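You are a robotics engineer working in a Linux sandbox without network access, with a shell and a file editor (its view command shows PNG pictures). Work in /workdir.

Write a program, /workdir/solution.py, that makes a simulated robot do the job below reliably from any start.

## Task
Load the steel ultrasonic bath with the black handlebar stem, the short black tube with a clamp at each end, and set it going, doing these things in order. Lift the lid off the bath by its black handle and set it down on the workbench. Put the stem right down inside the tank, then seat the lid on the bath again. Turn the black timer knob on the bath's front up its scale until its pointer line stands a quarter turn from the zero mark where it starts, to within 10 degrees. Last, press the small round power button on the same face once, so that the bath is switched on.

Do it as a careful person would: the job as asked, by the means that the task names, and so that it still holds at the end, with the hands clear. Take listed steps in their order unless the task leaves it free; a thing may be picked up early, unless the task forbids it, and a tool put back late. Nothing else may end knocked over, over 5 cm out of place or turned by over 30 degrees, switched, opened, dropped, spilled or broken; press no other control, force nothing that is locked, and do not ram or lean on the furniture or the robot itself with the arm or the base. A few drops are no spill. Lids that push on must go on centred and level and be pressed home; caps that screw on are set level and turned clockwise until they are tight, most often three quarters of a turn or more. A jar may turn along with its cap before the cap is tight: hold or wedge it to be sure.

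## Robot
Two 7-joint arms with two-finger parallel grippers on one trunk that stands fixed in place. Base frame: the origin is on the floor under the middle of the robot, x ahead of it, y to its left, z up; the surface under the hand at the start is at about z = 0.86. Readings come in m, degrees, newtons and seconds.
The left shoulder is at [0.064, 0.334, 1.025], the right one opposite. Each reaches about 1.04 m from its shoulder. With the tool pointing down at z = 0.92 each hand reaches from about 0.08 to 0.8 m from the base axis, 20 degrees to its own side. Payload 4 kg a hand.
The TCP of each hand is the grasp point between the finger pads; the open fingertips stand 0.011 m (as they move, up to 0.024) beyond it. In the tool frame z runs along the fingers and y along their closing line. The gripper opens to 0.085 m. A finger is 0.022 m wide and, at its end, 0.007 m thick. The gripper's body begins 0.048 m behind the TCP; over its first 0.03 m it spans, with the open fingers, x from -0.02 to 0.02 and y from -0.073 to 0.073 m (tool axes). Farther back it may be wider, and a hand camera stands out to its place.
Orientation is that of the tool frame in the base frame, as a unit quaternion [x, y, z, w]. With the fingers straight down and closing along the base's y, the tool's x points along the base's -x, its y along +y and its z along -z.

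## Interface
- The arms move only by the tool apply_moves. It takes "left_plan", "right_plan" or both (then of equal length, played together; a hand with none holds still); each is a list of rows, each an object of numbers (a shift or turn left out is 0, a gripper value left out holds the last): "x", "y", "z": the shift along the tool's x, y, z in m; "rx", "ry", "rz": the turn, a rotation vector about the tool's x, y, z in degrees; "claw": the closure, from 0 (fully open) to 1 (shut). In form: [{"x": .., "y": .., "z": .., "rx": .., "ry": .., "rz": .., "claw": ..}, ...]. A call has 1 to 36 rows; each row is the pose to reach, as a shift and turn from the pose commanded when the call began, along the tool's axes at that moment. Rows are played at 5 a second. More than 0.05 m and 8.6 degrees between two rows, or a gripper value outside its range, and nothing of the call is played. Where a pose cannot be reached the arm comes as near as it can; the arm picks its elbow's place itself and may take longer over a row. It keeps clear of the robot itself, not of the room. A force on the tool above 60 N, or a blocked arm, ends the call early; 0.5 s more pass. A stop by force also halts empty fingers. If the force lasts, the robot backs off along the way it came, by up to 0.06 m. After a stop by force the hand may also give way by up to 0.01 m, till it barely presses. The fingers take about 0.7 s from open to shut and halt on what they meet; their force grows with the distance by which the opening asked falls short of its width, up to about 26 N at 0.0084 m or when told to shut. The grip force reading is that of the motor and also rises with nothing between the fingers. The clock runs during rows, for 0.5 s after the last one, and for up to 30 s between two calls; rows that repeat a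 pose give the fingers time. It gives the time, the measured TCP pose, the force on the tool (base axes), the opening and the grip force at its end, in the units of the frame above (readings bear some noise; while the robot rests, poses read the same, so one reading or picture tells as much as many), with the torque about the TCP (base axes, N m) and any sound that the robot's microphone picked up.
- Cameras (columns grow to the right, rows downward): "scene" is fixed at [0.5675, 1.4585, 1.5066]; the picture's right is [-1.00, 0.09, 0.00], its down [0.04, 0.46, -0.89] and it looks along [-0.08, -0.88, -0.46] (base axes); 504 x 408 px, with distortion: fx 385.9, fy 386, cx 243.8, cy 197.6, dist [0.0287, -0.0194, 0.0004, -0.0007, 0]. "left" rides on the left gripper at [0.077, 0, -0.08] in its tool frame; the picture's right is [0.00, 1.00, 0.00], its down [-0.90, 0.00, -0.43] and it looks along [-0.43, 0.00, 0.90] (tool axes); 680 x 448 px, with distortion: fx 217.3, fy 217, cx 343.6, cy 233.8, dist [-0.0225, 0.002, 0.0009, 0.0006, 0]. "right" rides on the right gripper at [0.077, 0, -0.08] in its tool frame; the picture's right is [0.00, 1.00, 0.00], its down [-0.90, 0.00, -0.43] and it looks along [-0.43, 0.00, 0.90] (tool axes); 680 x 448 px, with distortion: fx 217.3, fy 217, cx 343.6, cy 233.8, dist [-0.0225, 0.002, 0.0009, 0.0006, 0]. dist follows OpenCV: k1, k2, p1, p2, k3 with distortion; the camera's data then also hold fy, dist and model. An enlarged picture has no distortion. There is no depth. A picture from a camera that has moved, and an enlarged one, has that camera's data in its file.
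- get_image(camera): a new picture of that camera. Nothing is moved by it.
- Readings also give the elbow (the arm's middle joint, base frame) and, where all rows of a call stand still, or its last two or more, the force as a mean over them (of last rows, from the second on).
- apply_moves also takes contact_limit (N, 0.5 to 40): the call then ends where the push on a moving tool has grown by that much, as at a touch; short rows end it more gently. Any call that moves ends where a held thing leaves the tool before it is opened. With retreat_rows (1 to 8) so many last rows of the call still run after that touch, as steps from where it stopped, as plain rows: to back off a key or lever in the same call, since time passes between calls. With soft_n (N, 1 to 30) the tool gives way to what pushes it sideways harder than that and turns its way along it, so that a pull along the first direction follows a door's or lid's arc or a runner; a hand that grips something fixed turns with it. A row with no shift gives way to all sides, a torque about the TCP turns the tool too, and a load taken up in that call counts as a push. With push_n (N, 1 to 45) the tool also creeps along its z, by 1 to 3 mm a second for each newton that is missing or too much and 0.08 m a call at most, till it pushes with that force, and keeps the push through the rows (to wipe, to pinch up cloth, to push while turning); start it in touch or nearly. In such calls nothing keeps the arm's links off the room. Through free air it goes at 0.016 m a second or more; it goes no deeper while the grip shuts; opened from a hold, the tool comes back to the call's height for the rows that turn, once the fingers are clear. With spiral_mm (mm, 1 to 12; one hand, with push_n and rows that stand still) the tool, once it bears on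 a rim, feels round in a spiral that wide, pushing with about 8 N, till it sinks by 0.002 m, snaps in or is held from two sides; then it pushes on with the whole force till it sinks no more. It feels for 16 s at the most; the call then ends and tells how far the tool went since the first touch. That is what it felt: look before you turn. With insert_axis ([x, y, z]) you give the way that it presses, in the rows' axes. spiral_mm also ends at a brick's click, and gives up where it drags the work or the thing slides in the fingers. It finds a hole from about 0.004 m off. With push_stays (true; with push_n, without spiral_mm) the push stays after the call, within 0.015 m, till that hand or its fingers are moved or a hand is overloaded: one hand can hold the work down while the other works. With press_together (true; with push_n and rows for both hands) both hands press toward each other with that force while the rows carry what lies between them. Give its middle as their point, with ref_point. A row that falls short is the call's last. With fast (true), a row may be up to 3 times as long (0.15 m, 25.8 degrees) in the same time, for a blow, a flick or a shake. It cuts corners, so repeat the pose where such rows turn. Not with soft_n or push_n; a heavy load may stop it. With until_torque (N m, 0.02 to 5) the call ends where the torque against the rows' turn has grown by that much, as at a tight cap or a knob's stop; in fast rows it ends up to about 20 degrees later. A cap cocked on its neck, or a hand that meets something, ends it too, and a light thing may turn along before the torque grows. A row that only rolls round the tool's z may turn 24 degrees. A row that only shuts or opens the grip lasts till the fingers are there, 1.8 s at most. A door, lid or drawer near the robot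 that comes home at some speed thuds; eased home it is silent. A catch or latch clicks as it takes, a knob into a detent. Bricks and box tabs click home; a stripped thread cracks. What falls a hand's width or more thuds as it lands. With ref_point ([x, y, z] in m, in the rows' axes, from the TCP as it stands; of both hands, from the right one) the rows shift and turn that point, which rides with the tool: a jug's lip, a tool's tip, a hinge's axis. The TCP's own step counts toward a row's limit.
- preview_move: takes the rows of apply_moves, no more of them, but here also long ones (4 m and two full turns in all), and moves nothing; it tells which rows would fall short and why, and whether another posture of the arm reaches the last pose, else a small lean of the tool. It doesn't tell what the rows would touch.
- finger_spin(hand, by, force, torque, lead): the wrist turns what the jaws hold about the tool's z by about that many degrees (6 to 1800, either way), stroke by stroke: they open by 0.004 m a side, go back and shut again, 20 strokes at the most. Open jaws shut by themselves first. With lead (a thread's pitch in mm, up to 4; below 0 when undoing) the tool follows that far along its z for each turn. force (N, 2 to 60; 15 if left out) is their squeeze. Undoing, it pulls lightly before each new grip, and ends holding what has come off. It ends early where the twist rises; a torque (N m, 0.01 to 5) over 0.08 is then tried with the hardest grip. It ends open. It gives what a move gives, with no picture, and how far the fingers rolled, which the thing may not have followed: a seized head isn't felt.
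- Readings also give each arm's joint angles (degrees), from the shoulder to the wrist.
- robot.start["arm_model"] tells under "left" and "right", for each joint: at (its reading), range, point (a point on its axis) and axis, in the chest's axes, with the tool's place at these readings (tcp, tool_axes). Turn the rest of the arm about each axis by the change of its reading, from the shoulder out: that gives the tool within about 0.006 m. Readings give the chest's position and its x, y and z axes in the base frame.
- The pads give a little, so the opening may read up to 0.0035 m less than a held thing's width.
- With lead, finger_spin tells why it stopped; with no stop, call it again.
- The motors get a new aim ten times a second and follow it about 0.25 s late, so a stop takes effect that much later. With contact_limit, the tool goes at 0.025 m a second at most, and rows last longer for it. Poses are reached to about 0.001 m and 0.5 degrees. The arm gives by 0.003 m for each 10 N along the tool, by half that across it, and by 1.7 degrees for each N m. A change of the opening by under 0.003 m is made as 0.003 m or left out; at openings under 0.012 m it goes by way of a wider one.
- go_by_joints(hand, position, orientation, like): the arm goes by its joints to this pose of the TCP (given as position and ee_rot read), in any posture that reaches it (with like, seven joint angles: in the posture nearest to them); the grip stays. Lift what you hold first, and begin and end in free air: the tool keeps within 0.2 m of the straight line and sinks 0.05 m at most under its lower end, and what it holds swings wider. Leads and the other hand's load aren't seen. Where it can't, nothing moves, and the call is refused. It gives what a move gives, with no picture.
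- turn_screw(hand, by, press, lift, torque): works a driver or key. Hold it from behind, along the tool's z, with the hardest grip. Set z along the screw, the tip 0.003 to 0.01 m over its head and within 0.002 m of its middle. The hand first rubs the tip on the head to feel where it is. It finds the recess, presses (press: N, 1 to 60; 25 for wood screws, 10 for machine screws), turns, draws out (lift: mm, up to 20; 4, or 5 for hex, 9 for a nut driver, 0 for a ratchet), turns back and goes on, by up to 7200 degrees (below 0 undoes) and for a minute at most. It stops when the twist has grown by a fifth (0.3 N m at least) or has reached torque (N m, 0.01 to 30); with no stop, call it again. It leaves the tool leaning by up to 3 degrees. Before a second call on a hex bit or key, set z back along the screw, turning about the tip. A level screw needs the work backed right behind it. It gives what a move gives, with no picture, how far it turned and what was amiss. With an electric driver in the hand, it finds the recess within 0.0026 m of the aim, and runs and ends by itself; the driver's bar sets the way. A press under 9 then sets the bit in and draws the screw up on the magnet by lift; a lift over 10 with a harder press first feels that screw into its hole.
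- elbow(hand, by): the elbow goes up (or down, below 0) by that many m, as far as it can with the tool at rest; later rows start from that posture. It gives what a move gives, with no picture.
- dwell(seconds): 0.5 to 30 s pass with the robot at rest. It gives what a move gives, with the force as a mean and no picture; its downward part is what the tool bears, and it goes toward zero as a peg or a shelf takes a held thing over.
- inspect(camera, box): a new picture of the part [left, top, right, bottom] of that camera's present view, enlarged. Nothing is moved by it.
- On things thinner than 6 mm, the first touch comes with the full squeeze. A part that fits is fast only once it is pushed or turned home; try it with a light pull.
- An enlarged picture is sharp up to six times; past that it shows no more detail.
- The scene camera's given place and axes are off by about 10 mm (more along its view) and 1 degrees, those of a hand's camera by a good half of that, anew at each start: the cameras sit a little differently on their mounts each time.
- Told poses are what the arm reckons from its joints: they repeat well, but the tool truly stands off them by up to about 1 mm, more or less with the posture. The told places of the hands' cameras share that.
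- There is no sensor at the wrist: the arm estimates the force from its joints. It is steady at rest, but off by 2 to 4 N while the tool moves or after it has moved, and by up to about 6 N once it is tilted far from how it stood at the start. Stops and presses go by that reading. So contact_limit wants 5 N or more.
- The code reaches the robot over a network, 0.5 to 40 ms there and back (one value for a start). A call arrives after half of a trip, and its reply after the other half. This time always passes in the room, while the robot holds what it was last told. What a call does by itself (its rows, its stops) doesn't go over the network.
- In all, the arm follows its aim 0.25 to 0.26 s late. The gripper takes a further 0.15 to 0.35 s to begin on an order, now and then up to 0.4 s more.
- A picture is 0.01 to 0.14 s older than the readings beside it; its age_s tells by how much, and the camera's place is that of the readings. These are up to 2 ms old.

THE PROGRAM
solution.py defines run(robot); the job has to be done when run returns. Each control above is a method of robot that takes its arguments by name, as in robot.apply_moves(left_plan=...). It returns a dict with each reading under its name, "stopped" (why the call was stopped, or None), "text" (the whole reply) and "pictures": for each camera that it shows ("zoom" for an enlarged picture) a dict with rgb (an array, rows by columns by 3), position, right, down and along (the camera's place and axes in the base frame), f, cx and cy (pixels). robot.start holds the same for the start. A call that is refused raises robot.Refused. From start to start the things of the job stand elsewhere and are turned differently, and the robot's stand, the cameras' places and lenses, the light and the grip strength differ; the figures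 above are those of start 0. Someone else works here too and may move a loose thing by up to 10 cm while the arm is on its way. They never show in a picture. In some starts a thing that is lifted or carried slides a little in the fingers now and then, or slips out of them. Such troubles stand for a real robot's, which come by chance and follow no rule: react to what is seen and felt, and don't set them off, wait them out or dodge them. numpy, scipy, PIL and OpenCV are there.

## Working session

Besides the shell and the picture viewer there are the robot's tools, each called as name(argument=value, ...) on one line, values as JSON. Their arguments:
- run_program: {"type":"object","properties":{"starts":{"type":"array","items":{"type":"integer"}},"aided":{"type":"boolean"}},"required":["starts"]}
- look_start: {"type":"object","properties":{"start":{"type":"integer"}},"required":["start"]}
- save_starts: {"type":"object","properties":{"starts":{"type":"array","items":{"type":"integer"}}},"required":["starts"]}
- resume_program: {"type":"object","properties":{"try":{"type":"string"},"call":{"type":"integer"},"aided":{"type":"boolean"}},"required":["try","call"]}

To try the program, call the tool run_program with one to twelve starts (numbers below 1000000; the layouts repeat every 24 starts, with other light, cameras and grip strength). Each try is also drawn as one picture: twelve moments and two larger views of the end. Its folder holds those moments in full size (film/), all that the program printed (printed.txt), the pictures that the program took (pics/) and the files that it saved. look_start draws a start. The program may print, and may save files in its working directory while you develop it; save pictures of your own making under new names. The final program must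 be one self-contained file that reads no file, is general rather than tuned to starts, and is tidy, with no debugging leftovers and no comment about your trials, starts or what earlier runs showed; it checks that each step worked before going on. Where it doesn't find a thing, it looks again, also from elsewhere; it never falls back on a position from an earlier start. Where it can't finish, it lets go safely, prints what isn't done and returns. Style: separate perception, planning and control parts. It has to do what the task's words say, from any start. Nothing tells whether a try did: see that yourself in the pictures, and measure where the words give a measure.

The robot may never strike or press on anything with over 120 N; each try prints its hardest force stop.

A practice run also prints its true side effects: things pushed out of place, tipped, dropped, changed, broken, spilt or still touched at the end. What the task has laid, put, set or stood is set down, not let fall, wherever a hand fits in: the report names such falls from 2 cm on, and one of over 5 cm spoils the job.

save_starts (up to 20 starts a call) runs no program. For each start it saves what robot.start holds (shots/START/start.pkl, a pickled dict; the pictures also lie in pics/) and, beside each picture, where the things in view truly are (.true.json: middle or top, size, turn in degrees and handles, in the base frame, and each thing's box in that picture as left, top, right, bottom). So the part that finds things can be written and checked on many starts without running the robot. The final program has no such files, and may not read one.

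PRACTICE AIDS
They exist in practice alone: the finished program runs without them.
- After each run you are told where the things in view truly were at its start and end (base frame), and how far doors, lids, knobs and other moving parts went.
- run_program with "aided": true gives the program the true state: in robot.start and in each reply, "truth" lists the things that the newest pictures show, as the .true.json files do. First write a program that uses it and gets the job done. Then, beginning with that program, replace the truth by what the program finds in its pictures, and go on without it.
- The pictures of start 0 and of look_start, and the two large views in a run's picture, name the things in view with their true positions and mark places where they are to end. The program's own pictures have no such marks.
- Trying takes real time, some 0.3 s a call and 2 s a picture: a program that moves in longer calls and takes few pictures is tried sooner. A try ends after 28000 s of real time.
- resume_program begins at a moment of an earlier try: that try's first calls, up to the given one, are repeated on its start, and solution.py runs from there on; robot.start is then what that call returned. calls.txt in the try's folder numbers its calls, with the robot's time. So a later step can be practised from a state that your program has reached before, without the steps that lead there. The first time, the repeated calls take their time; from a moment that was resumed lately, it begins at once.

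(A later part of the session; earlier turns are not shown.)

View /workdir/runs/036_start78/film.png

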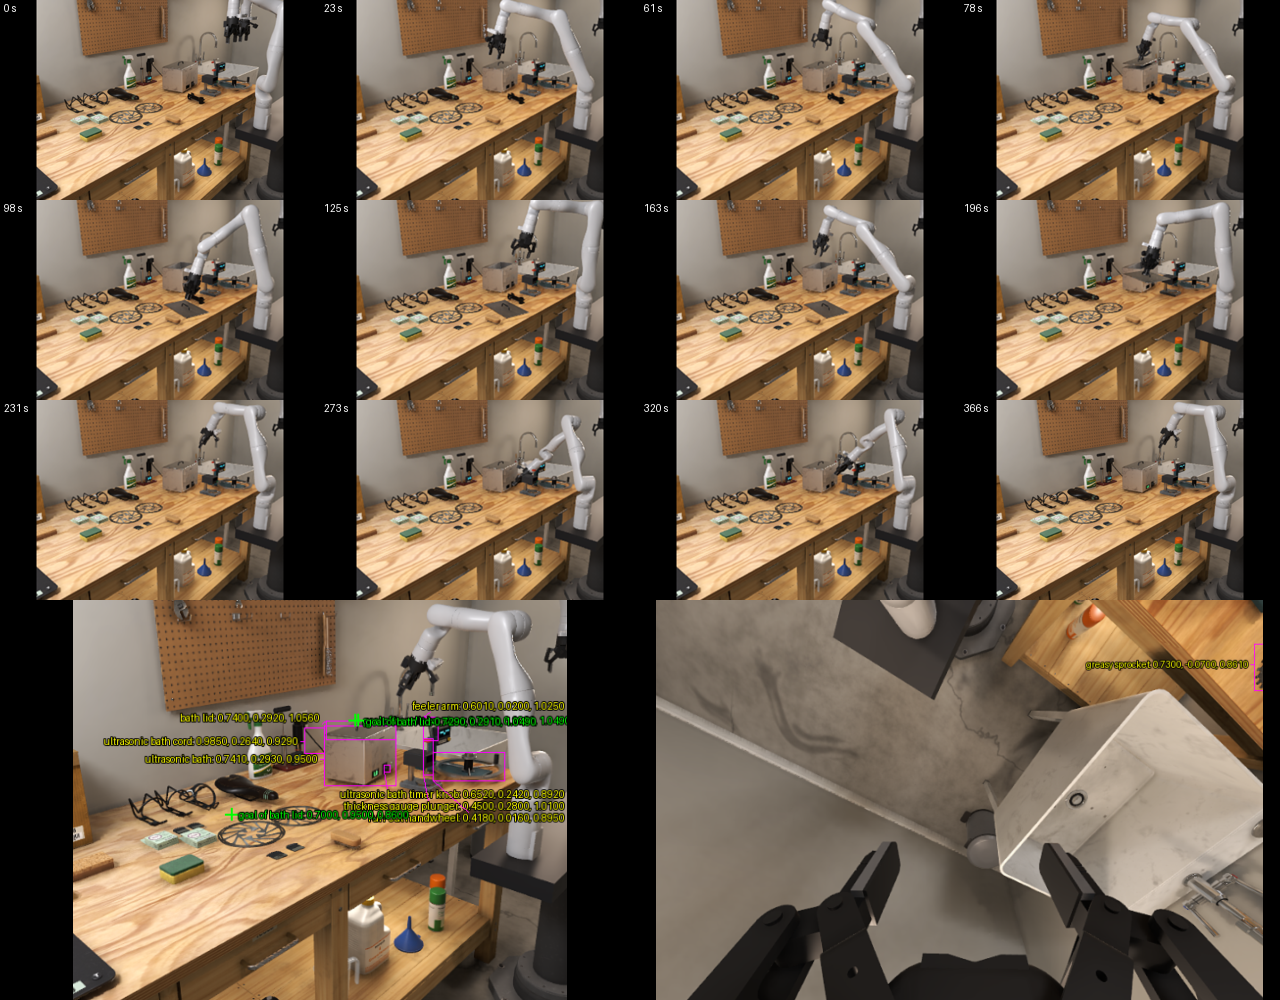

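```bash
cd /workdir && cat src/78_scout.py && cat runs/036_start63/notes.txt | head -80
```

```text
# =============================================================================
# Looking about
# =============================================================================

def first_sight_of_bath(arms):
    def best_in(views):
        return best_of(search_bath([view], BENCH_HEIGHT, (0.35, -0.9), (1.0, 0.9)) for view in views)

    found = best_in(arm.look() for arm in arms)
    for aside, arm in product((0.3, 0.55, 0.15), arms):
        side = np.sign(arm.chain.shoulder[1])
        lookout = shift(0.35, side * aside, BENCH_HEIGHT + 0.36) @ tool_attitude(0, 40, side * 150)
        if found.score <= 0.84 and arm.travel_high(lookout):
            found = best_in([arm.look()])
    if found.score <= 0.84:
        raise Trouble("the bath is nowhere to be seen")
    return found.pose


def locate_bath(views, bench, roughly):
    knob = place(roughly, [KNOB])[0]
    found = search_bath(views, bench, knob[:2] - 0.18, knob[:2] + 0.18)
    found = fit_edges(views, found.pose, lambda eye: bath_edges(eye, False), (0.008, 0.004, 0.002))
    if found.score < 0.45:
        raise Trouble("the bath is not where it seemed to be")
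    return found.pose


def survey(arms, aside):
    """Choose the working arm, tune its camera and map the bench, from stations shifted aside by this much."""
    bath = first_sight_of_bath(arms)
    arm, idle = sorted(arms, key=lambda arm: np.linalg.norm(arm.chain.shoulder - origin(bath)))
    side = np.sign(idle.chain.shoulder[1])
    idle.travel_high(shift(0.3, side * 0.52, BENCH_HEIGHT + 0.36) @ tool_attitude(0, 0, -side * 60))
    stations = survey_stations(arm.chain, BENCH_HEIGHT, place(bath, [KNOB])[0] + aside * Y)
    views = [arm.look() for station in stations if arm.travel_high(station)]
    bench = calibrate(arm.mount, views)
    bath = locate_bath(views, bench, bath)
    room = Room(bench, (0.12, bath[1, 3] - 0.45), (1.0, bath[1, 3] + 0.7))
    world = World(room, bath, views)
    stem = search_stem(views, Surface(bath, 0.0), room.low, room.high)
    if stem.score > 0.55:
        world.note_stem(stem)
    return Scout(Hand(arm, world), Lens(views[-1], arm.tool))


class Scout:
    """Takes the hand's camera to where it sees what the job has to know."""

    def __init__(self, hand, lens):
        self.hand, self.arm, self.world, self.lens = hand, hand.arm, hand.world, lens
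        self.shifts = cycle(((0.05, 0.06, 0), (-0.05, -0.04, 0), (-0.04, 0.08, 0), (0.06, -0.03, 0)))

    def views(self, eyes, targets, count):
        """Pictures of the targets, each from another of the eyes, of which the first are the better."""
        eyes = list(eyes)
        for _ in range(count):
            here = self.arm.tool
            ways = ways_to_view(self.arm.chain, self.world, self.lens, here, eyes, targets)
            way = next((way for way in ways if displacement(way.waypoints[-1], here, 0.1 * np.eye(3)) < 0.004), None)
            if way is None or self.arm.opening < FULL_OPENING - 0.003:
                self.hand.withdraw()
                self.arm.set_opening(FULL_OPENING)
                try:
                    way = self.hand.begin(ways, "look")
                except Trouble:
                    return
                self.arm.go(*way.waypoints[1:])
            del eyes[way.detail]
            yield self.arm.look()

    def views_over(self, spot, count):
        """Pictures of a spot from straight above, or as nearly so as the arm can."""
        homeward = unit((self.arm.chain.shoulder - spot) * (1, 1, 0))
        eyes = [(*(spot + aside * homeward)[:2], self.world.bench + height)
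                for aside, height in ((0.02, 0.36), (0.07, 0.38), (-0.06, 0.4), (0.14, 0.38), (0.22, 0.42))]
        return self.views(np.array(eyes), circle(spot, X, Y, 0.08, 8), count)

    def search_about(self, last_seen):
        """Pictures, each with the corners of the part to search: where a thing was last, then all over the bench."""
        likely = [spot for spot in (self.hand.lost_at, last_seen) if spot is not None]
        self.hand.lost_at = None
        elsewhere = [np.array([x, self.world.bath[1, 3] + aside, self.world.bench])
                     for aside, x in product((0.25, 0.0, 0.48, -0.24), (0.36, 0.58, 0.8))]
        if likely:
            elsewhere.sort(key=lambda spot: np.linalg.norm(spot - likely[0]))
        for spot, count in [(spot, 2) for spot in likely] + [(spot, 1) for spot in elsewhere]:
            spot = np.array([*spot[:2], min(spot[2], self.world.bench + BATH_TOP)])
            for view in self.views_over(spot, count):
                yield view, spot[:2] - 0.25, spot[:2] + 0.25

    def survey_again(self):
        """Find the bath anew and improve the map, each time from other stations."""
        world = self.world
        self.hand.withdraw()
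        self.arm.set_opening(FULL_OPENING)
        stations = survey_stations(self.arm.chain, world.bench, place(world.bath, [KNOB])[0] + next(self.shifts))
        views = [self.arm.look() for station in stations if self.arm.travel_high(station)]
        world.note_survey(locate_bath(views, world.bench, world.bath), views)

    def check_open_bath(self, view):
        """Make sure of the bath's place by its tank's rim, and refine it."""
        bath = self.world.bath
        found = fit_edges([view], bath, lambda eye: bath_edges(eye, True), (0.008, 0.004, 0.002))
        if found.score < 0.35 or displacement(found.pose, bath, rectangle(TANK_HALF, 0.0)) > 0.0045:
            raise MapTrouble("the tank is not where it was")
        if found.score > 0.6:
            self.world.bath = found.pose

    def find_lid(self):
        world = self.world
        for view, low, high in self.search_about(origin(world.lid)):
            found = best_of(search_lid(view, Surface(world.bath, height), low, high) for height in (0.0, BATH_TOP))
            if found.score > 0.48:
                world.lid = found.pose
                return world.lid
        raise Trouble("the lid is nowhere to be seen")

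    def find_stem(self):
        world = self.world
        for view, low, high in self.search_about(None if world.stem is None else origin(world.stem.pose)):
            found = best_of(search_stem([view], Surface(world.bath, height), low, high)
                            for height in (0.0, TANK_FLOOR, BATH_TOP))
            if found.score > 0.62:
                world.note_stem(found)
                if lies_in_tank(found, world.bath):
                    self.check_open_bath(view)
                return world.stem
        raise Trouble("the stem is nowhere to be seen")

    def watch(self, name, expected, fit):
        """The pose of a thing close before the fingers, once two pictures agree that it lies still."""
        for look in range(5):
            found = fit(self.arm.look(), expected)
            if found.score < 0.55:
                break
            if look and gap(found.pose, expected)[0] < 0.001:
                return found.pose
            expected = found.pose
            self.arm.wait(0.8)
        raise Trouble(f"the {name} is no longer where it was")

    def watch_lid(self):
        self.world.lid = self.watch("lid", self.world.lid, lambda view, T: fit_handle(
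            view, T, freedom=(0, 1), tolerance=0.0015))

    def watch_stem(self):
        expected, shape = self.world.stem
        self.world.stem = Stem(self.watch("stem", expected, lambda view, T: fit_stem(
            [view], T, shape, tolerance=0.0015)), shape)

    def check_held_stem(self, grip):
        found = fit_held_stem(self.arm.look(), self.arm.tool, grip, self.world.stem.shape)
        if found.score < 0.55 or gap(found.pose @ grip, self.arm.tool)[1] > 15:
            raise Trouble("the stem has slid in the fingers")

    def read_panel(self):
        """The angle of the knob's pointer, and whether the display is lit."""
        bath = self.world.bath
        eyes = place(bath, [(x, FRONT - out, height) for out, height in ((0.15, 0.15), (0.17, 0.22), (0.2, 0.31))
                            for x in (0.03, 0.1, -0.05)])
        panel = place(bath, on_front(DISPLAY[0] - 0.008, BUTTON[0] + 0.012, 0.005, 0.06))
        for view in self.views(eyes, np.vstack([panel, place(bath, [KNOB])]), 3):
            close = self.arm.look_closer(view, panel)
            found = fit_edges([close], bath, lambda eye: bath_edges(eye, False), (0.006, 0.002, 0.001))
            angle = pointer_angle(close, found.pose)
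            if found.score > 0.6 and displacement(found.pose, bath, [KNOB, BUTTON]) < 0.006 and angle is not None:
                return angle, display_is_lit(close, found.pose)
        raise MapTrouble("the bath's panel cannot be read")


  picture 0 t=0.0 by <genexpr>
    search_bath 0.77 [ 733.4 -331.9  860. ] y-106.5 t0.0  
  picture 1 t=0.0 by <genexpr>
    search_bath 0.97 [ 723.  -340.3  860. ] y-108.0 t0.0  
  picture 2 t=15.1 by survey
  picture 3 t=18.3 by survey
  picture 4 t=20.8 by survey
  picture 5 t=23.1 by survey
  picture 6 t=26.3 by survey
  picture 7 t=29.4 by survey
  picture 8 t=32.3 by survey
  picture 9 t=36.0 by survey
  picture 10 t=38.6 by survey
    calibrate 0.8599603459497791
    search_bath 0.89 [ 731. -337.  860.] y-107.2 t0.0  
    fit_edges 0.80 [ 732.6 -335.3  860. ] y-107.0 t0.0  moved [-2.2  1.   0. ] y0.2 t0.0
    search_stem 0.81 [ 364.5 -112.5  881. ] y-23.4 t0.0 0.031 
STEP lid_is_off 38.6 calls 21
    way to look: 105 ways, merit -12.4, end [ 696.  -273.1 1133.9] y-61.3 t165.0 [  5.  39.  -3.  25.   4. 101. -66.] 
  picture 11 t=67.3 by views
    search_lid 0.19 [ 532.6 -582.8  860. ] y-167.6 t0.0  
    search_lid 0.80 [ 732.5 -335.6 1040. ] y-107.2 t0.0  
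  -> False
STEP take_off_lid 67.3 calls 25
    way to carry the lid: 24 ways, merit 5.4, end [588.8 -90.5 941.8] y-122.0 t160.0 [   9.   40.   22.   26.  -10.   96. -104.] 
  picture 12 t=77.3 by watch
    fit_edges 0.92 [ 732.  -337.3 1040. ] y-107.2 t0.0  moved [1.8 0.  0. ] y0.0 t0.0
    fit_edges 0.96 [ 732.  -337.2 1040. ] y-107.2 t0.0  moved [-0.1 -0.1  0. ] y0.0 t0.0
  picture 13 t=78.9 by watch
    fit_edges 0.92 [ 732.  -337.3 1040. ] y-107.2 t0.0  moved [0.  0.1 0. ] y0.0 t0.0
    fit_edges 0.96 [ 732.1 -337.  1040. ] y-107.2 t0.0  moved [-0.3 -0.   0. ] y0.0 t0.0
    felt: left [ 0.2 -0.1  0.2] [1.3 0.5 0.4]
    pinch 0.0076 [ 0.9 -0.2  1.4]
    felt: left [ 0.3 -0.6  0.6] [ 0.7 -0.7  0. ]
    stop (call 43) stopped in row 16 (right hand): the force on the tool changed by as much as was asked; the commanded pose now lies on the row's line, as far along as 
    felt: left [-0.2 -0.1 -8.1] [ 1.  -0.7  0.2]
    lowered: above the planned end by -0.1 [ 0.7 -0.7  4.9] [0.14 0.05 0.25]
  -> None
STEP lid_is_off 103.4 calls 47
    way to look: 198 ways, merit -7.7, end [ 565.1  -41.  1140. ] y-57.6 t165.0 [ 30.  29.  -3.  43.   4.  93. -88.] 
  picture 14 t=114.0 by views
    search_lid 0.97 [604.9 -99.2 860. ] y-120.9 t0.0  
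    search_lid 0.00 [0. 0. 0.] y0.0 t0.0  
  -> True
STEP stem_is_in 114.0 calls 54
    way to look: 231 ways, merit -7.0, end [ 314.4  -59.5 1141.3] y-64.5 t180.0 [  42.    8.   -5.   71.    1.  100. -112.] 
  picture 15 t=119.6 by views
    search_stem 0.79 [ 364.5 -112.5  881. ] y-23.0 t0.0 0.031 
    search_stem 0.00 [0. 0. 0.] y0.0 t0.0  
    search_stem 0.00 [0. 0. 0.] y0.0 t0.0  
  -> False
STEP load_stem 119.6 calls 59
    way to carry the stem: 20 ways, merit -51.5, end [ 744.2 -307.   998.5] y-106.4 t172.5 [ 58.   1. -10.  84.  25.  95. -89.] grip [-41.4   0.    7.3] y0.0 t155.0 0.056 low [  0.9   4.3 110.5] y1.9 t32.1
  picture 16 t=142.9 by watch
    fit_stem 0.88 [ 364.6 -113.2  881. ] y-23.4 t0.0 0.031 moved [ 0.4 -0.7  0. ] y-0.4 t0.0
  picture 17 t=144.4 by watch
    fit_stem 0.88 [ 364.5 -113.2  881. ] y-23.5 t0.0 0.031 moved [-0.1 -0.   0. ] y-0.1 t0.0
    felt: left [-0.   0.5 -0.2] [ 0.9 -0.3 -0.1]
    pinch 0.0308 [ 1.  -0.8  0.5]
  picture 18 t=152.0 by check_held_stem
    fit_held_stem 0.92 [ 363.9 -113.1  950.7] y-23.5 t0.6 0.031 moved [-0.1  0.3 -0.3] y-0.0 t0.4
  picture 19 t=157.9 by load_stem
    fit_edges 0.90 [ 731.1 -339.2  860. ] y-107.3 t0.0  moved [ 4.2 -0.3  0. ] y-0.3 t0.0
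PRINT Trouble: the tank is not where it was.
    stop (call 81) stopped in row 35 (right hand): the force on the tool changed by as much as was asked; the commanded pose now lies on the row's line, as far along as 
    felt: left [-0.  -0.6 -8.3] [ 1.6 -0.8  1.7]
    lowered: above the planned end by 0.3 [-0.1 -2.2 11.3] [0.17 0.12 0.06]
  picture 20 t=221.5 by survey_again
  picture 21 t=224.8 by survey_again
  picture 22 t=227.2 by survey_again
  picture 23 t=229.7 by survey_again
  picture 24 t=232.5 by survey_again
  picture 25 t=235.7 by survey_again
  picture 26 t=238.5 by survey_again
  picture 27 t=242.2 by survey_again
  picture 28 t=244.5 by survey_again
    search_bath 0.73 [ 731.6 -335.1  860. ] y-107.2 t0.0  
    fit_edges 0.80 [ 732.6 -335.7  860. ] y-107.2 t0.0  moved [0.3 1.1 0. ] y-0.0 t0.0
STEP stem_is_in 244.5 calls 107
    way to look: 231 ways, merit -7.8, end [ 364.   -53.6 1141.3] y-104.6 t180.0 [  40.   14.   -3.   63.    1.  102. -148.] 
```

```bash
cd /workdir && sed -n 80,125p runs/036_start63/notes.txt | cut -c1-200; echo ------; grep -n -A1 "by load_stem\|by views" runs/036_start71/notes.txt | cut -c1-160 | head -60; grep -n "fit_edges\|PRINT" runs/036_start71/notes.txt | cut -c1-160 | head -50
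```

```text
    way to look: 231 ways, merit -7.8, end [ 364.   -53.6 1141.3] y-104.6 t180.0 [  40.   14.   -3.   63.    1.  102. -148.] 
  picture 29 t=253.2 by views
    search_stem 0.79 [ 364.9 -112.2  881. ] y-23.1 t0.0 0.031 
    search_stem 0.00 [0. 0. 0.] y0.0 t0.0  
    search_stem 0.00 [0. 0. 0.] y0.0 t0.0  
  -> False
STEP load_stem 253.2 calls 111
    way to carry the stem: 20 ways, merit -51.3, end [ 745.1 -306.6  998. ] y-108.1 t172.8 [ 58.   1. -10.  84.  25.  95. -89.] grip [-41.4   0.    7.3] y0.0 t155.0 0.056 low [ -0.    4.  110.2] y0.5 
  picture 30 t=271.8 by watch
    fit_stem 0.84 [ 364.8 -112.8  881. ] y-23.3 t0.0 0.031 moved [ 0.1 -0.6  0. ] y-0.2 t0.0
  picture 31 t=273.2 by watch
    fit_stem 0.84 [ 364.7 -112.8  881. ] y-23.4 t0.0 0.031 moved [-0.1 -0.   0. ] y-0.1 t0.0
    felt: left [ 0.1 -0.9 -0.7] [ 0.5 -0.5  0.4]
    pinch 0.0308 [ 0.5 -0.9  0.6]
  picture 32 t=279.4 by check_held_stem
    fit_held_stem 0.92 [ 364.5 -113.2  950.8] y-23.5 t0.4 0.031 moved [-0.   0.1 -0. ] y-0.0 t0.0
  picture 33 t=285.1 by load_stem
    fit_edges 0.88 [ 731.5 -337.6  860. ] y-107.3 t0.0  moved [ 2.1 -0.5  0. ] y-0.1 t0.0
    stop (call 128) stopped in row 9 (right hand): the force on the tool changed by as much as was asked; the commanded pose now lies on the row's line, as far along as t
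    felt: left [ 1.   0.8 -2.9] [3.4 0.2 0.4]
    lowered: above the planned end by -6.0 [2.3 0.9 5. ] [-0.08  0.14  0.05]
  -> None
STEP stem_is_in 301.7 calls 132
    way to look: 146 ways, merit -7.8, end [ 717.8 -266.1 1140. ] y-81.0 t165.0 [  6.  39.  -3.  25.   4. 101. -87.] 
  picture 34 t=312.1 by views
    search_stem 0.51 [ 693.6 -190.7  881. ] y-108.2 t0.0 0.031 
    search_stem 0.75 [ 733.9 -337.2  941. ] y-110.6 t0.0 0.031 
    search_stem 0.39 [ 848.1 -225.3 1061. ] y98.0 t0.0 0.031 
    fit_edges 0.96 [ 732.1 -336.6  860. ] y-107.4 t0.0  moved [-1.2  0.3  0. ] y-0.1 t0.0
  -> True
STEP lid_is_seated 312.1 calls 139
    way to look: 198 ways, merit -6.5, end [ 563.8  -39.1 1140. ] y-57.4 t165.0 [ 28.  29.  -7.  44.   6.  93. -90.] 
  picture 35 t=320.2 by views
    search_lid 0.98 [604.7 -99.7 860. ] y-121.1 t0.0  
    search_lid 0.00 [0. 0. 0.] y0.0 t0.0  
  -> False
STEP seat_lid 320.2 calls 144
    way to carry the lid: 8 ways, merit 8.4, end [ 712.7 -330.5 1121.8] y-107.4 t160.0 [  39.   33.   14.   38.   10.   99. -147.] 
  picture 36 t=330.8 by watch
    fit_edges 0.99 [ 604.5 -100.5  860. ] y-121.1 t0.0  moved [0.7 0.3 0. ] y-0.0 t0.0
    fit_edges 0.97 [ 604.6 -100.3  860. ] y-121.1 t0.0  moved [ 0.8 -0.   0. ] y-0.0 t0.0
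  picture 37 t=332.4 by watch
    fit_edges 0.96 [ 604.4 -100.6  860. ] y-121.1 t0.0  moved [ 0.4 -0.   0. ] y-0.0 t0.0
    fit_edges 0.97 [ 604.5 -100.4  860. ] y-121.1 t0.0  moved [ 0.8 -0.   0. ] y-0.0 t0.0
    felt: left [0.2 0.1 0.5] [ 1.5 -0.9  1.5]
    pinch 0.0076 [ 0.7 -0.1  0.8]
------
20:  picture 11 t=63.5 by views
21-    search_lid 0.32 [1040.2 -335.9  860.4] y-35.1 t0.0  
--
41:  picture 14 t=112.4 by views
42-    search_lid 0.97 [ 623.3 -125.9  860.4] y-113.8 t0.0  
--
47:  picture 15 t=118.8 by views
48-    search_stem 0.67 [391.  -78.9 881.4] y-163.8 t0.0 0.031 
--
62:  picture 19 t=157.8 by load_stem
63-    fit_edges 0.85 [ 803.6 -291.1  860.4] y-116.3 t0.0  moved [2.3 2.1 0. ] y-1.1 t0.0
--
81:  picture 29 t=244.3 by views
82-    search_stem 0.82 [391.1 -80.  881.4] y-163.3 t0.0 0.031 
--
93:  picture 31 t=273.6 by views
94-    search_stem 0.81 [ 326.4 -120.4  881.4] y-149.0 t0.0 0.031 
--
108:  picture 35 t=302.9 by load_stem
109-    fit_edges 0.84 [ 802.8 -290.7  860.4] y-116.1 t0.0  moved [1.5 1.4 0. ] y-0.7 t0.0
--
115:  picture 36 t=328.1 by views
116-    search_stem 0.50 [ 786.4 -138.2  881.4] y-116.0 t0.0 0.031 
--
123:  picture 37 t=335.6 by views
124-    search_lid 0.99 [ 623.2 -125.5  860.4] y-114.0 t0.0  
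--
144:  picture 40 t=383.7 by views
145-    search_lid 0.25 [1038.2 -333.4  860.4] y-29.9 t0.0  
--
150:  picture 41 t=398.4 by views
151-  picture 42 t=398.4 by read_panel
--
165:  picture 43 t=458.0 by views
166-  picture 44 t=458.0 by read_panel
--
172:  picture 45 t=458.0 by views
173-  picture 46 t=458.0 by read_panel
--
184:  picture 47 t=503.0 by views
185-  picture 48 t=503.0 by read_panel
16:    fit_edges 0.86 [ 802.7 -288.1  860.4] y-115.2 t0.0  moved [-1.1  1.   0. ] y0.6 t0.0
27:    fit_edges 0.91 [ 803.4 -289.8 1040.4] y-116.0 t0.0  moved [-0.9  0.6  0. ] y-0.0 t0.0
28:    fit_edges 0.98 [ 803.2 -290.1 1040.4] y-116.0 t0.0  moved [0.4 0.  0. ] y-0.0 t0.0
30:    fit_edges 0.90 [ 803.2 -289.8 1040.4] y-116.0 t0.0  moved [-0.2 -0.2  0. ] y-0.0 t0.0
31:    fit_edges 0.97 [ 803.1 -290.  1040.4] y-116.0 t0.0  moved [0.2 0.  0. ] y-0.0 t0.0
63:    fit_edges 0.85 [ 803.6 -291.1  860.4] y-116.3 t0.0  moved [2.3 2.1 0. ] y-1.1 t0.0
64:PRINT Trouble: the tank is not where it was.
78:    fit_edges 0.83 [ 802.2 -288.7  860.4] y-115.5 t0.0  moved [-0.5  0.5  0. ] y0.2 t0.0
90:PRINT Trouble: the stem is no longer where it was.
109:    fit_edges 0.84 [ 802.8 -290.7  860.4] y-116.1 t0.0  moved [1.5 1.4 0. ] y-0.7 t0.0
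119:    fit_edges 0.97 [ 802.2 -291.3  860.4] y-115.5 t0.0  moved [ 0.8 -0.3  0. ] y0.7 t0.0
130:    fit_edges 0.96 [ 621.9 -127.7  860.4] y-114.0 t0.0  moved [ 2.5 -0.4  0. ] y-0.0 t0.0
131:    fit_edges 0.99 [ 621.8 -127.8  860.4] y-114.0 t0.0  moved [ 1.2 -0.   0. ] y-0.0 t0.0
133:    fit_edges 0.96 [ 621.8 -127.9  860.4] y-114.0 t0.0  moved [0.1 0.  0. ] y-0.0 t0.0
134:    fit_edges 0.97 [ 621.8 -127.8  860.4] y-114.0 t0.0  moved [0.9 0.  0. ] y-0.0 t0.0
152:    fit_edges 1.00 [ 802.3 -289.8  860.4] y-115.3 t0.0  moved [-1.4 -0.5  0. ] y0.2 t0.0
167:    fit_edges 1.00 [ 802.3 -289.8  860.4] y-115.3 t0.0  moved [-1.4 -0.5  0. ] y0.2 t0.0
174:    fit_edges 1.00 [ 802.5 -289.8  860.4] y-115.3 t0.0  moved [-1.5 -0.5  0. ] y0.2 t0.0
186:    fit_edges 1.00 [ 802.4 -290.   860.4] y-115.3 t0.0  moved [-1.3 -0.4  0. ] y0.2 t0.0
190:PRINT The job is done.
```

```bash
cd /workdir && ls runs/036_start63 && for d in runs/03[236]_start*; do echo "$d  $(grep -A1 'by load_stem' $d/notes.txt | grep fit_edges | cut -c15-110 | tr '\n' '|')"; done; sed -n 1,60p src/50_things.py
```

```text
calls.txt
film
film.png
log.pkl
notes.txt
pics
printed.txt
solution.py
runs/032_start37  0.80 [ 842.1 -334.8  860.4] y-105.5 t0.0  moved [ 2.2 -0.4  0. ] y-0.8 t0.0|
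runs/032_start38  0.99 [ 694.5 -479.2  860.1] y-128.7 t0.0  moved [0.5 0.1 0. ] y-0.5 t0.0|
runs/032_start39  0.84 [ 731.6 -337.2  860.1] y-107.4 t0.0  moved [ 1.8 -0.6  0. ] y-0.4 t0.0|
runs/032_start47  0.93 [ 805.4 -289.6  859.9] y-116.4 t0.0  moved [1.5 1.3 0. ] y-1.1 t0.0|
runs/032_start54  0.87 [739.9 292.4 860.3] y-79.7 t0.0  moved [0.3 0.6 0. ] y-0.4 t0.0|
runs/032_start67  0.98 [ 668.3 -295.7  859.9] y-92.2 t0.0  moved [0.3 0.3 0. ] y-0.2 t0.0|
runs/033_start48  0.82 [ 750.4 -278.4  860. ] y-123.2 t0.0  moved [1.3 0.4 0. ] y-0.5 t0.0|
runs/033_start49  0.83 [ 865.  -257.6  860.2] y-110.2 t0.0  moved [1.3 0.8 0. ] y-0.8 t0.0|
runs/033_start50  0.81 [ 784.8 -194.   860.2] y-94.0 t0.0  moved [-0.2 -0.   0. ] y-0.4 t0.0|
runs/033_start51  0.99 [ 765.9 -114.3  859.9] y-107.8 t0.0  moved [0.4 0.8 0. ] y-0.2 t0.0|
runs/033_start52  0.94 [ 710.4 -338.2  860.2] y-123.9 t0.0  moved [1.3 0.7 0. ] y-0.5 t0.0|
runs/033_start53  0.98 [ 730.2 -298.5  860.2] y-90.0 t0.0  moved [ 0.2 -0.2  0. ] y-0.6 t0.0|
runs/033_start55  0.79 [ 760.6 -293.1  860. ] y-137.7 t0.0  moved [ 2.  -0.6  0. ] y-0.5 t0.0|
runs/033_start56  0.82 [ 781.8 -262.5  860.3] y-133.0 t0.0  moved [0.1 0.6 0. ] y0.1 t0.0|
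runs/033_start62  0.90 [ 693.1 -481.6  859.9] y-128.6 t0.0  moved [1.  0.4 0. ] y-0.6 t0.0|
runs/033_start91  0.94 [ 667.  -294.9  860.2] y-92.3 t0.0  moved [-0.7  0.8  0. ] y-0.7 t0.0|
runs/036_start115  0.94 [ 669.  -296.7  860.1] y-92.2 t0.0  moved [-0.3 -1.1  0. ] y-0.2 t0.0|
runs/036_start63  0.90 [ 731.1 -339.2  860. ] y-107.3 t0.0  moved [ 4.2 -0.3  0. ] y-0.3 t0.0|0.88 [ 731.5 -337.6  860. ] y-107.3 t0.0  moved [ 2.1 -0.5  0. ] y-0.1 t0.0|
runs/036_start71  0.85 [ 803.6 -291.1  860.4] y-116.3 t0.0  moved [2.3 2.1 0. ] y-1.1 t0.0|0.84 [ 802.8 -290.7  860.4] y-116.1 t0.0  moved [1.5 1.4 0. ] y-0.7 t0.0|
runs/036_start73  0.86 [ 864.6 -253.9  860.2] y-109.7 t0.0  moved [ 1.  -0.4  0. ] y-0.3 t0.0|
runs/036_start78  0.90 [740.1 293.2 860.1] y-79.5 t0.0  moved [ 0.8 -0.9  0. ] y-0.5 t0.0|
runs/036_start86  0.99 [ 692.6 -479.4  860.1] y-128.9 t0.0  moved [0.9 0.6 0. ] y-0.6 t0.0|
# =============================================================================
# Perception: the bath
# =============================================================================

def bath_probes():
    """Pairs of a black and a steel-coloured point on the bath's front."""
    dark, light = [], []
    for panel in (DIAL_PLATE, DISPLAY):
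        rim = outline_edges(on_front(*panel), True, 0.009, sides=(1, 2, 3), inset=0.006)
        dark.append(rim.points - 0.005 * rim.outward)
        light.append(rim.points + 0.006 * rim.outward)
    dark = np.vstack(dark)
    bare = [(x, FRONT, z) for x in np.linspace(-0.12, 0.12, 5) for z in (0.07, 0.11, 0.15)]
    bare += [(x, FRONT, 0.035) for x in (-0.12, -0.1, 0.075, 0.12)]
    return np.vstack([dark, dark[np.arange(len(bare)) * 3 % len(dark)]]), np.vstack(light + [bare])


def bath_edges(eye, is_open):
    edges = [outline_edges(on_front(*DIAL_PLATE), True, 0.002, sides=(1, 2, 3)),
             outline_edges(on_front(*DISPLAY), True, 0.003)]
    if eye[1] > FRONT - 0.04:
        edges = []
    if is_open:
        edges.append(outline_edges(rectangle(TANK_HALF, BATH_TOP), False, 0.005))
    edges.append(outline_edges(rectangle(BATH_HALF, BATH_TOP), False, 0.008, inset=0.012))
    return joined(edges)


def search_bath(views, bench, low, high):
    """The best match of the bath's front, with its knob between two corners of the bench."""
    dark, light = bath_probes()
    spots = dark_spots(views, low, high, 0.006, bench + KNOB[2], 0.07)
    finds = search_level(views, spots, np.arange(-170, -9, 5.0), dark - KNOB, light - KNOB, 8)
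    return Found(finds[0].pose @ pose(-KNOB), finds[0].score) if finds else NOTHING


class Surface:
    """Where a loose thing can lie: the bench round the bath, the tank's floor or the bath's top."""

    def __init__(self, bath, height):
        self.bath, self.height, self.z = bath, height, bath[2, 3] + height

    def dark_spots(self, views, low, high, cell, above, span, **options):
        spots = dark_spots(views, low, high, cell, self.z + above, span, **options)
        half = TANK_HALF if self.height == TANK_FLOOR else BATH_HALF
        over_bath = np.all(np.abs(place(inverse(self.bath), spots)[:, :2]) < half, axis=1)
        return spots[over_bath == (self.height > 0)]


# =============================================================================
# Perception: the stem
# =============================================================================

def stem_probes():
    """Pairs of a point on the stem and one beside it, the same for either way round."""
    dark = [(x, 0.009 * side, 0) for x in np.linspace(-0.05, 0.05, 7) for side in (-1, 1)]
    light = [(x, 0.03 * side, 0) for x in np.linspace(-0.05, 0.05, 7) for side in (-1, 1)]
    for end, y in product((-1, 1), (-1, 0, 1)):
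        dark.append((0.06 * end, 0.007 * y, 0))
        light.append(((0.094 - 0.008 * abs(y)) * end, 0.02 * y, 0))
```

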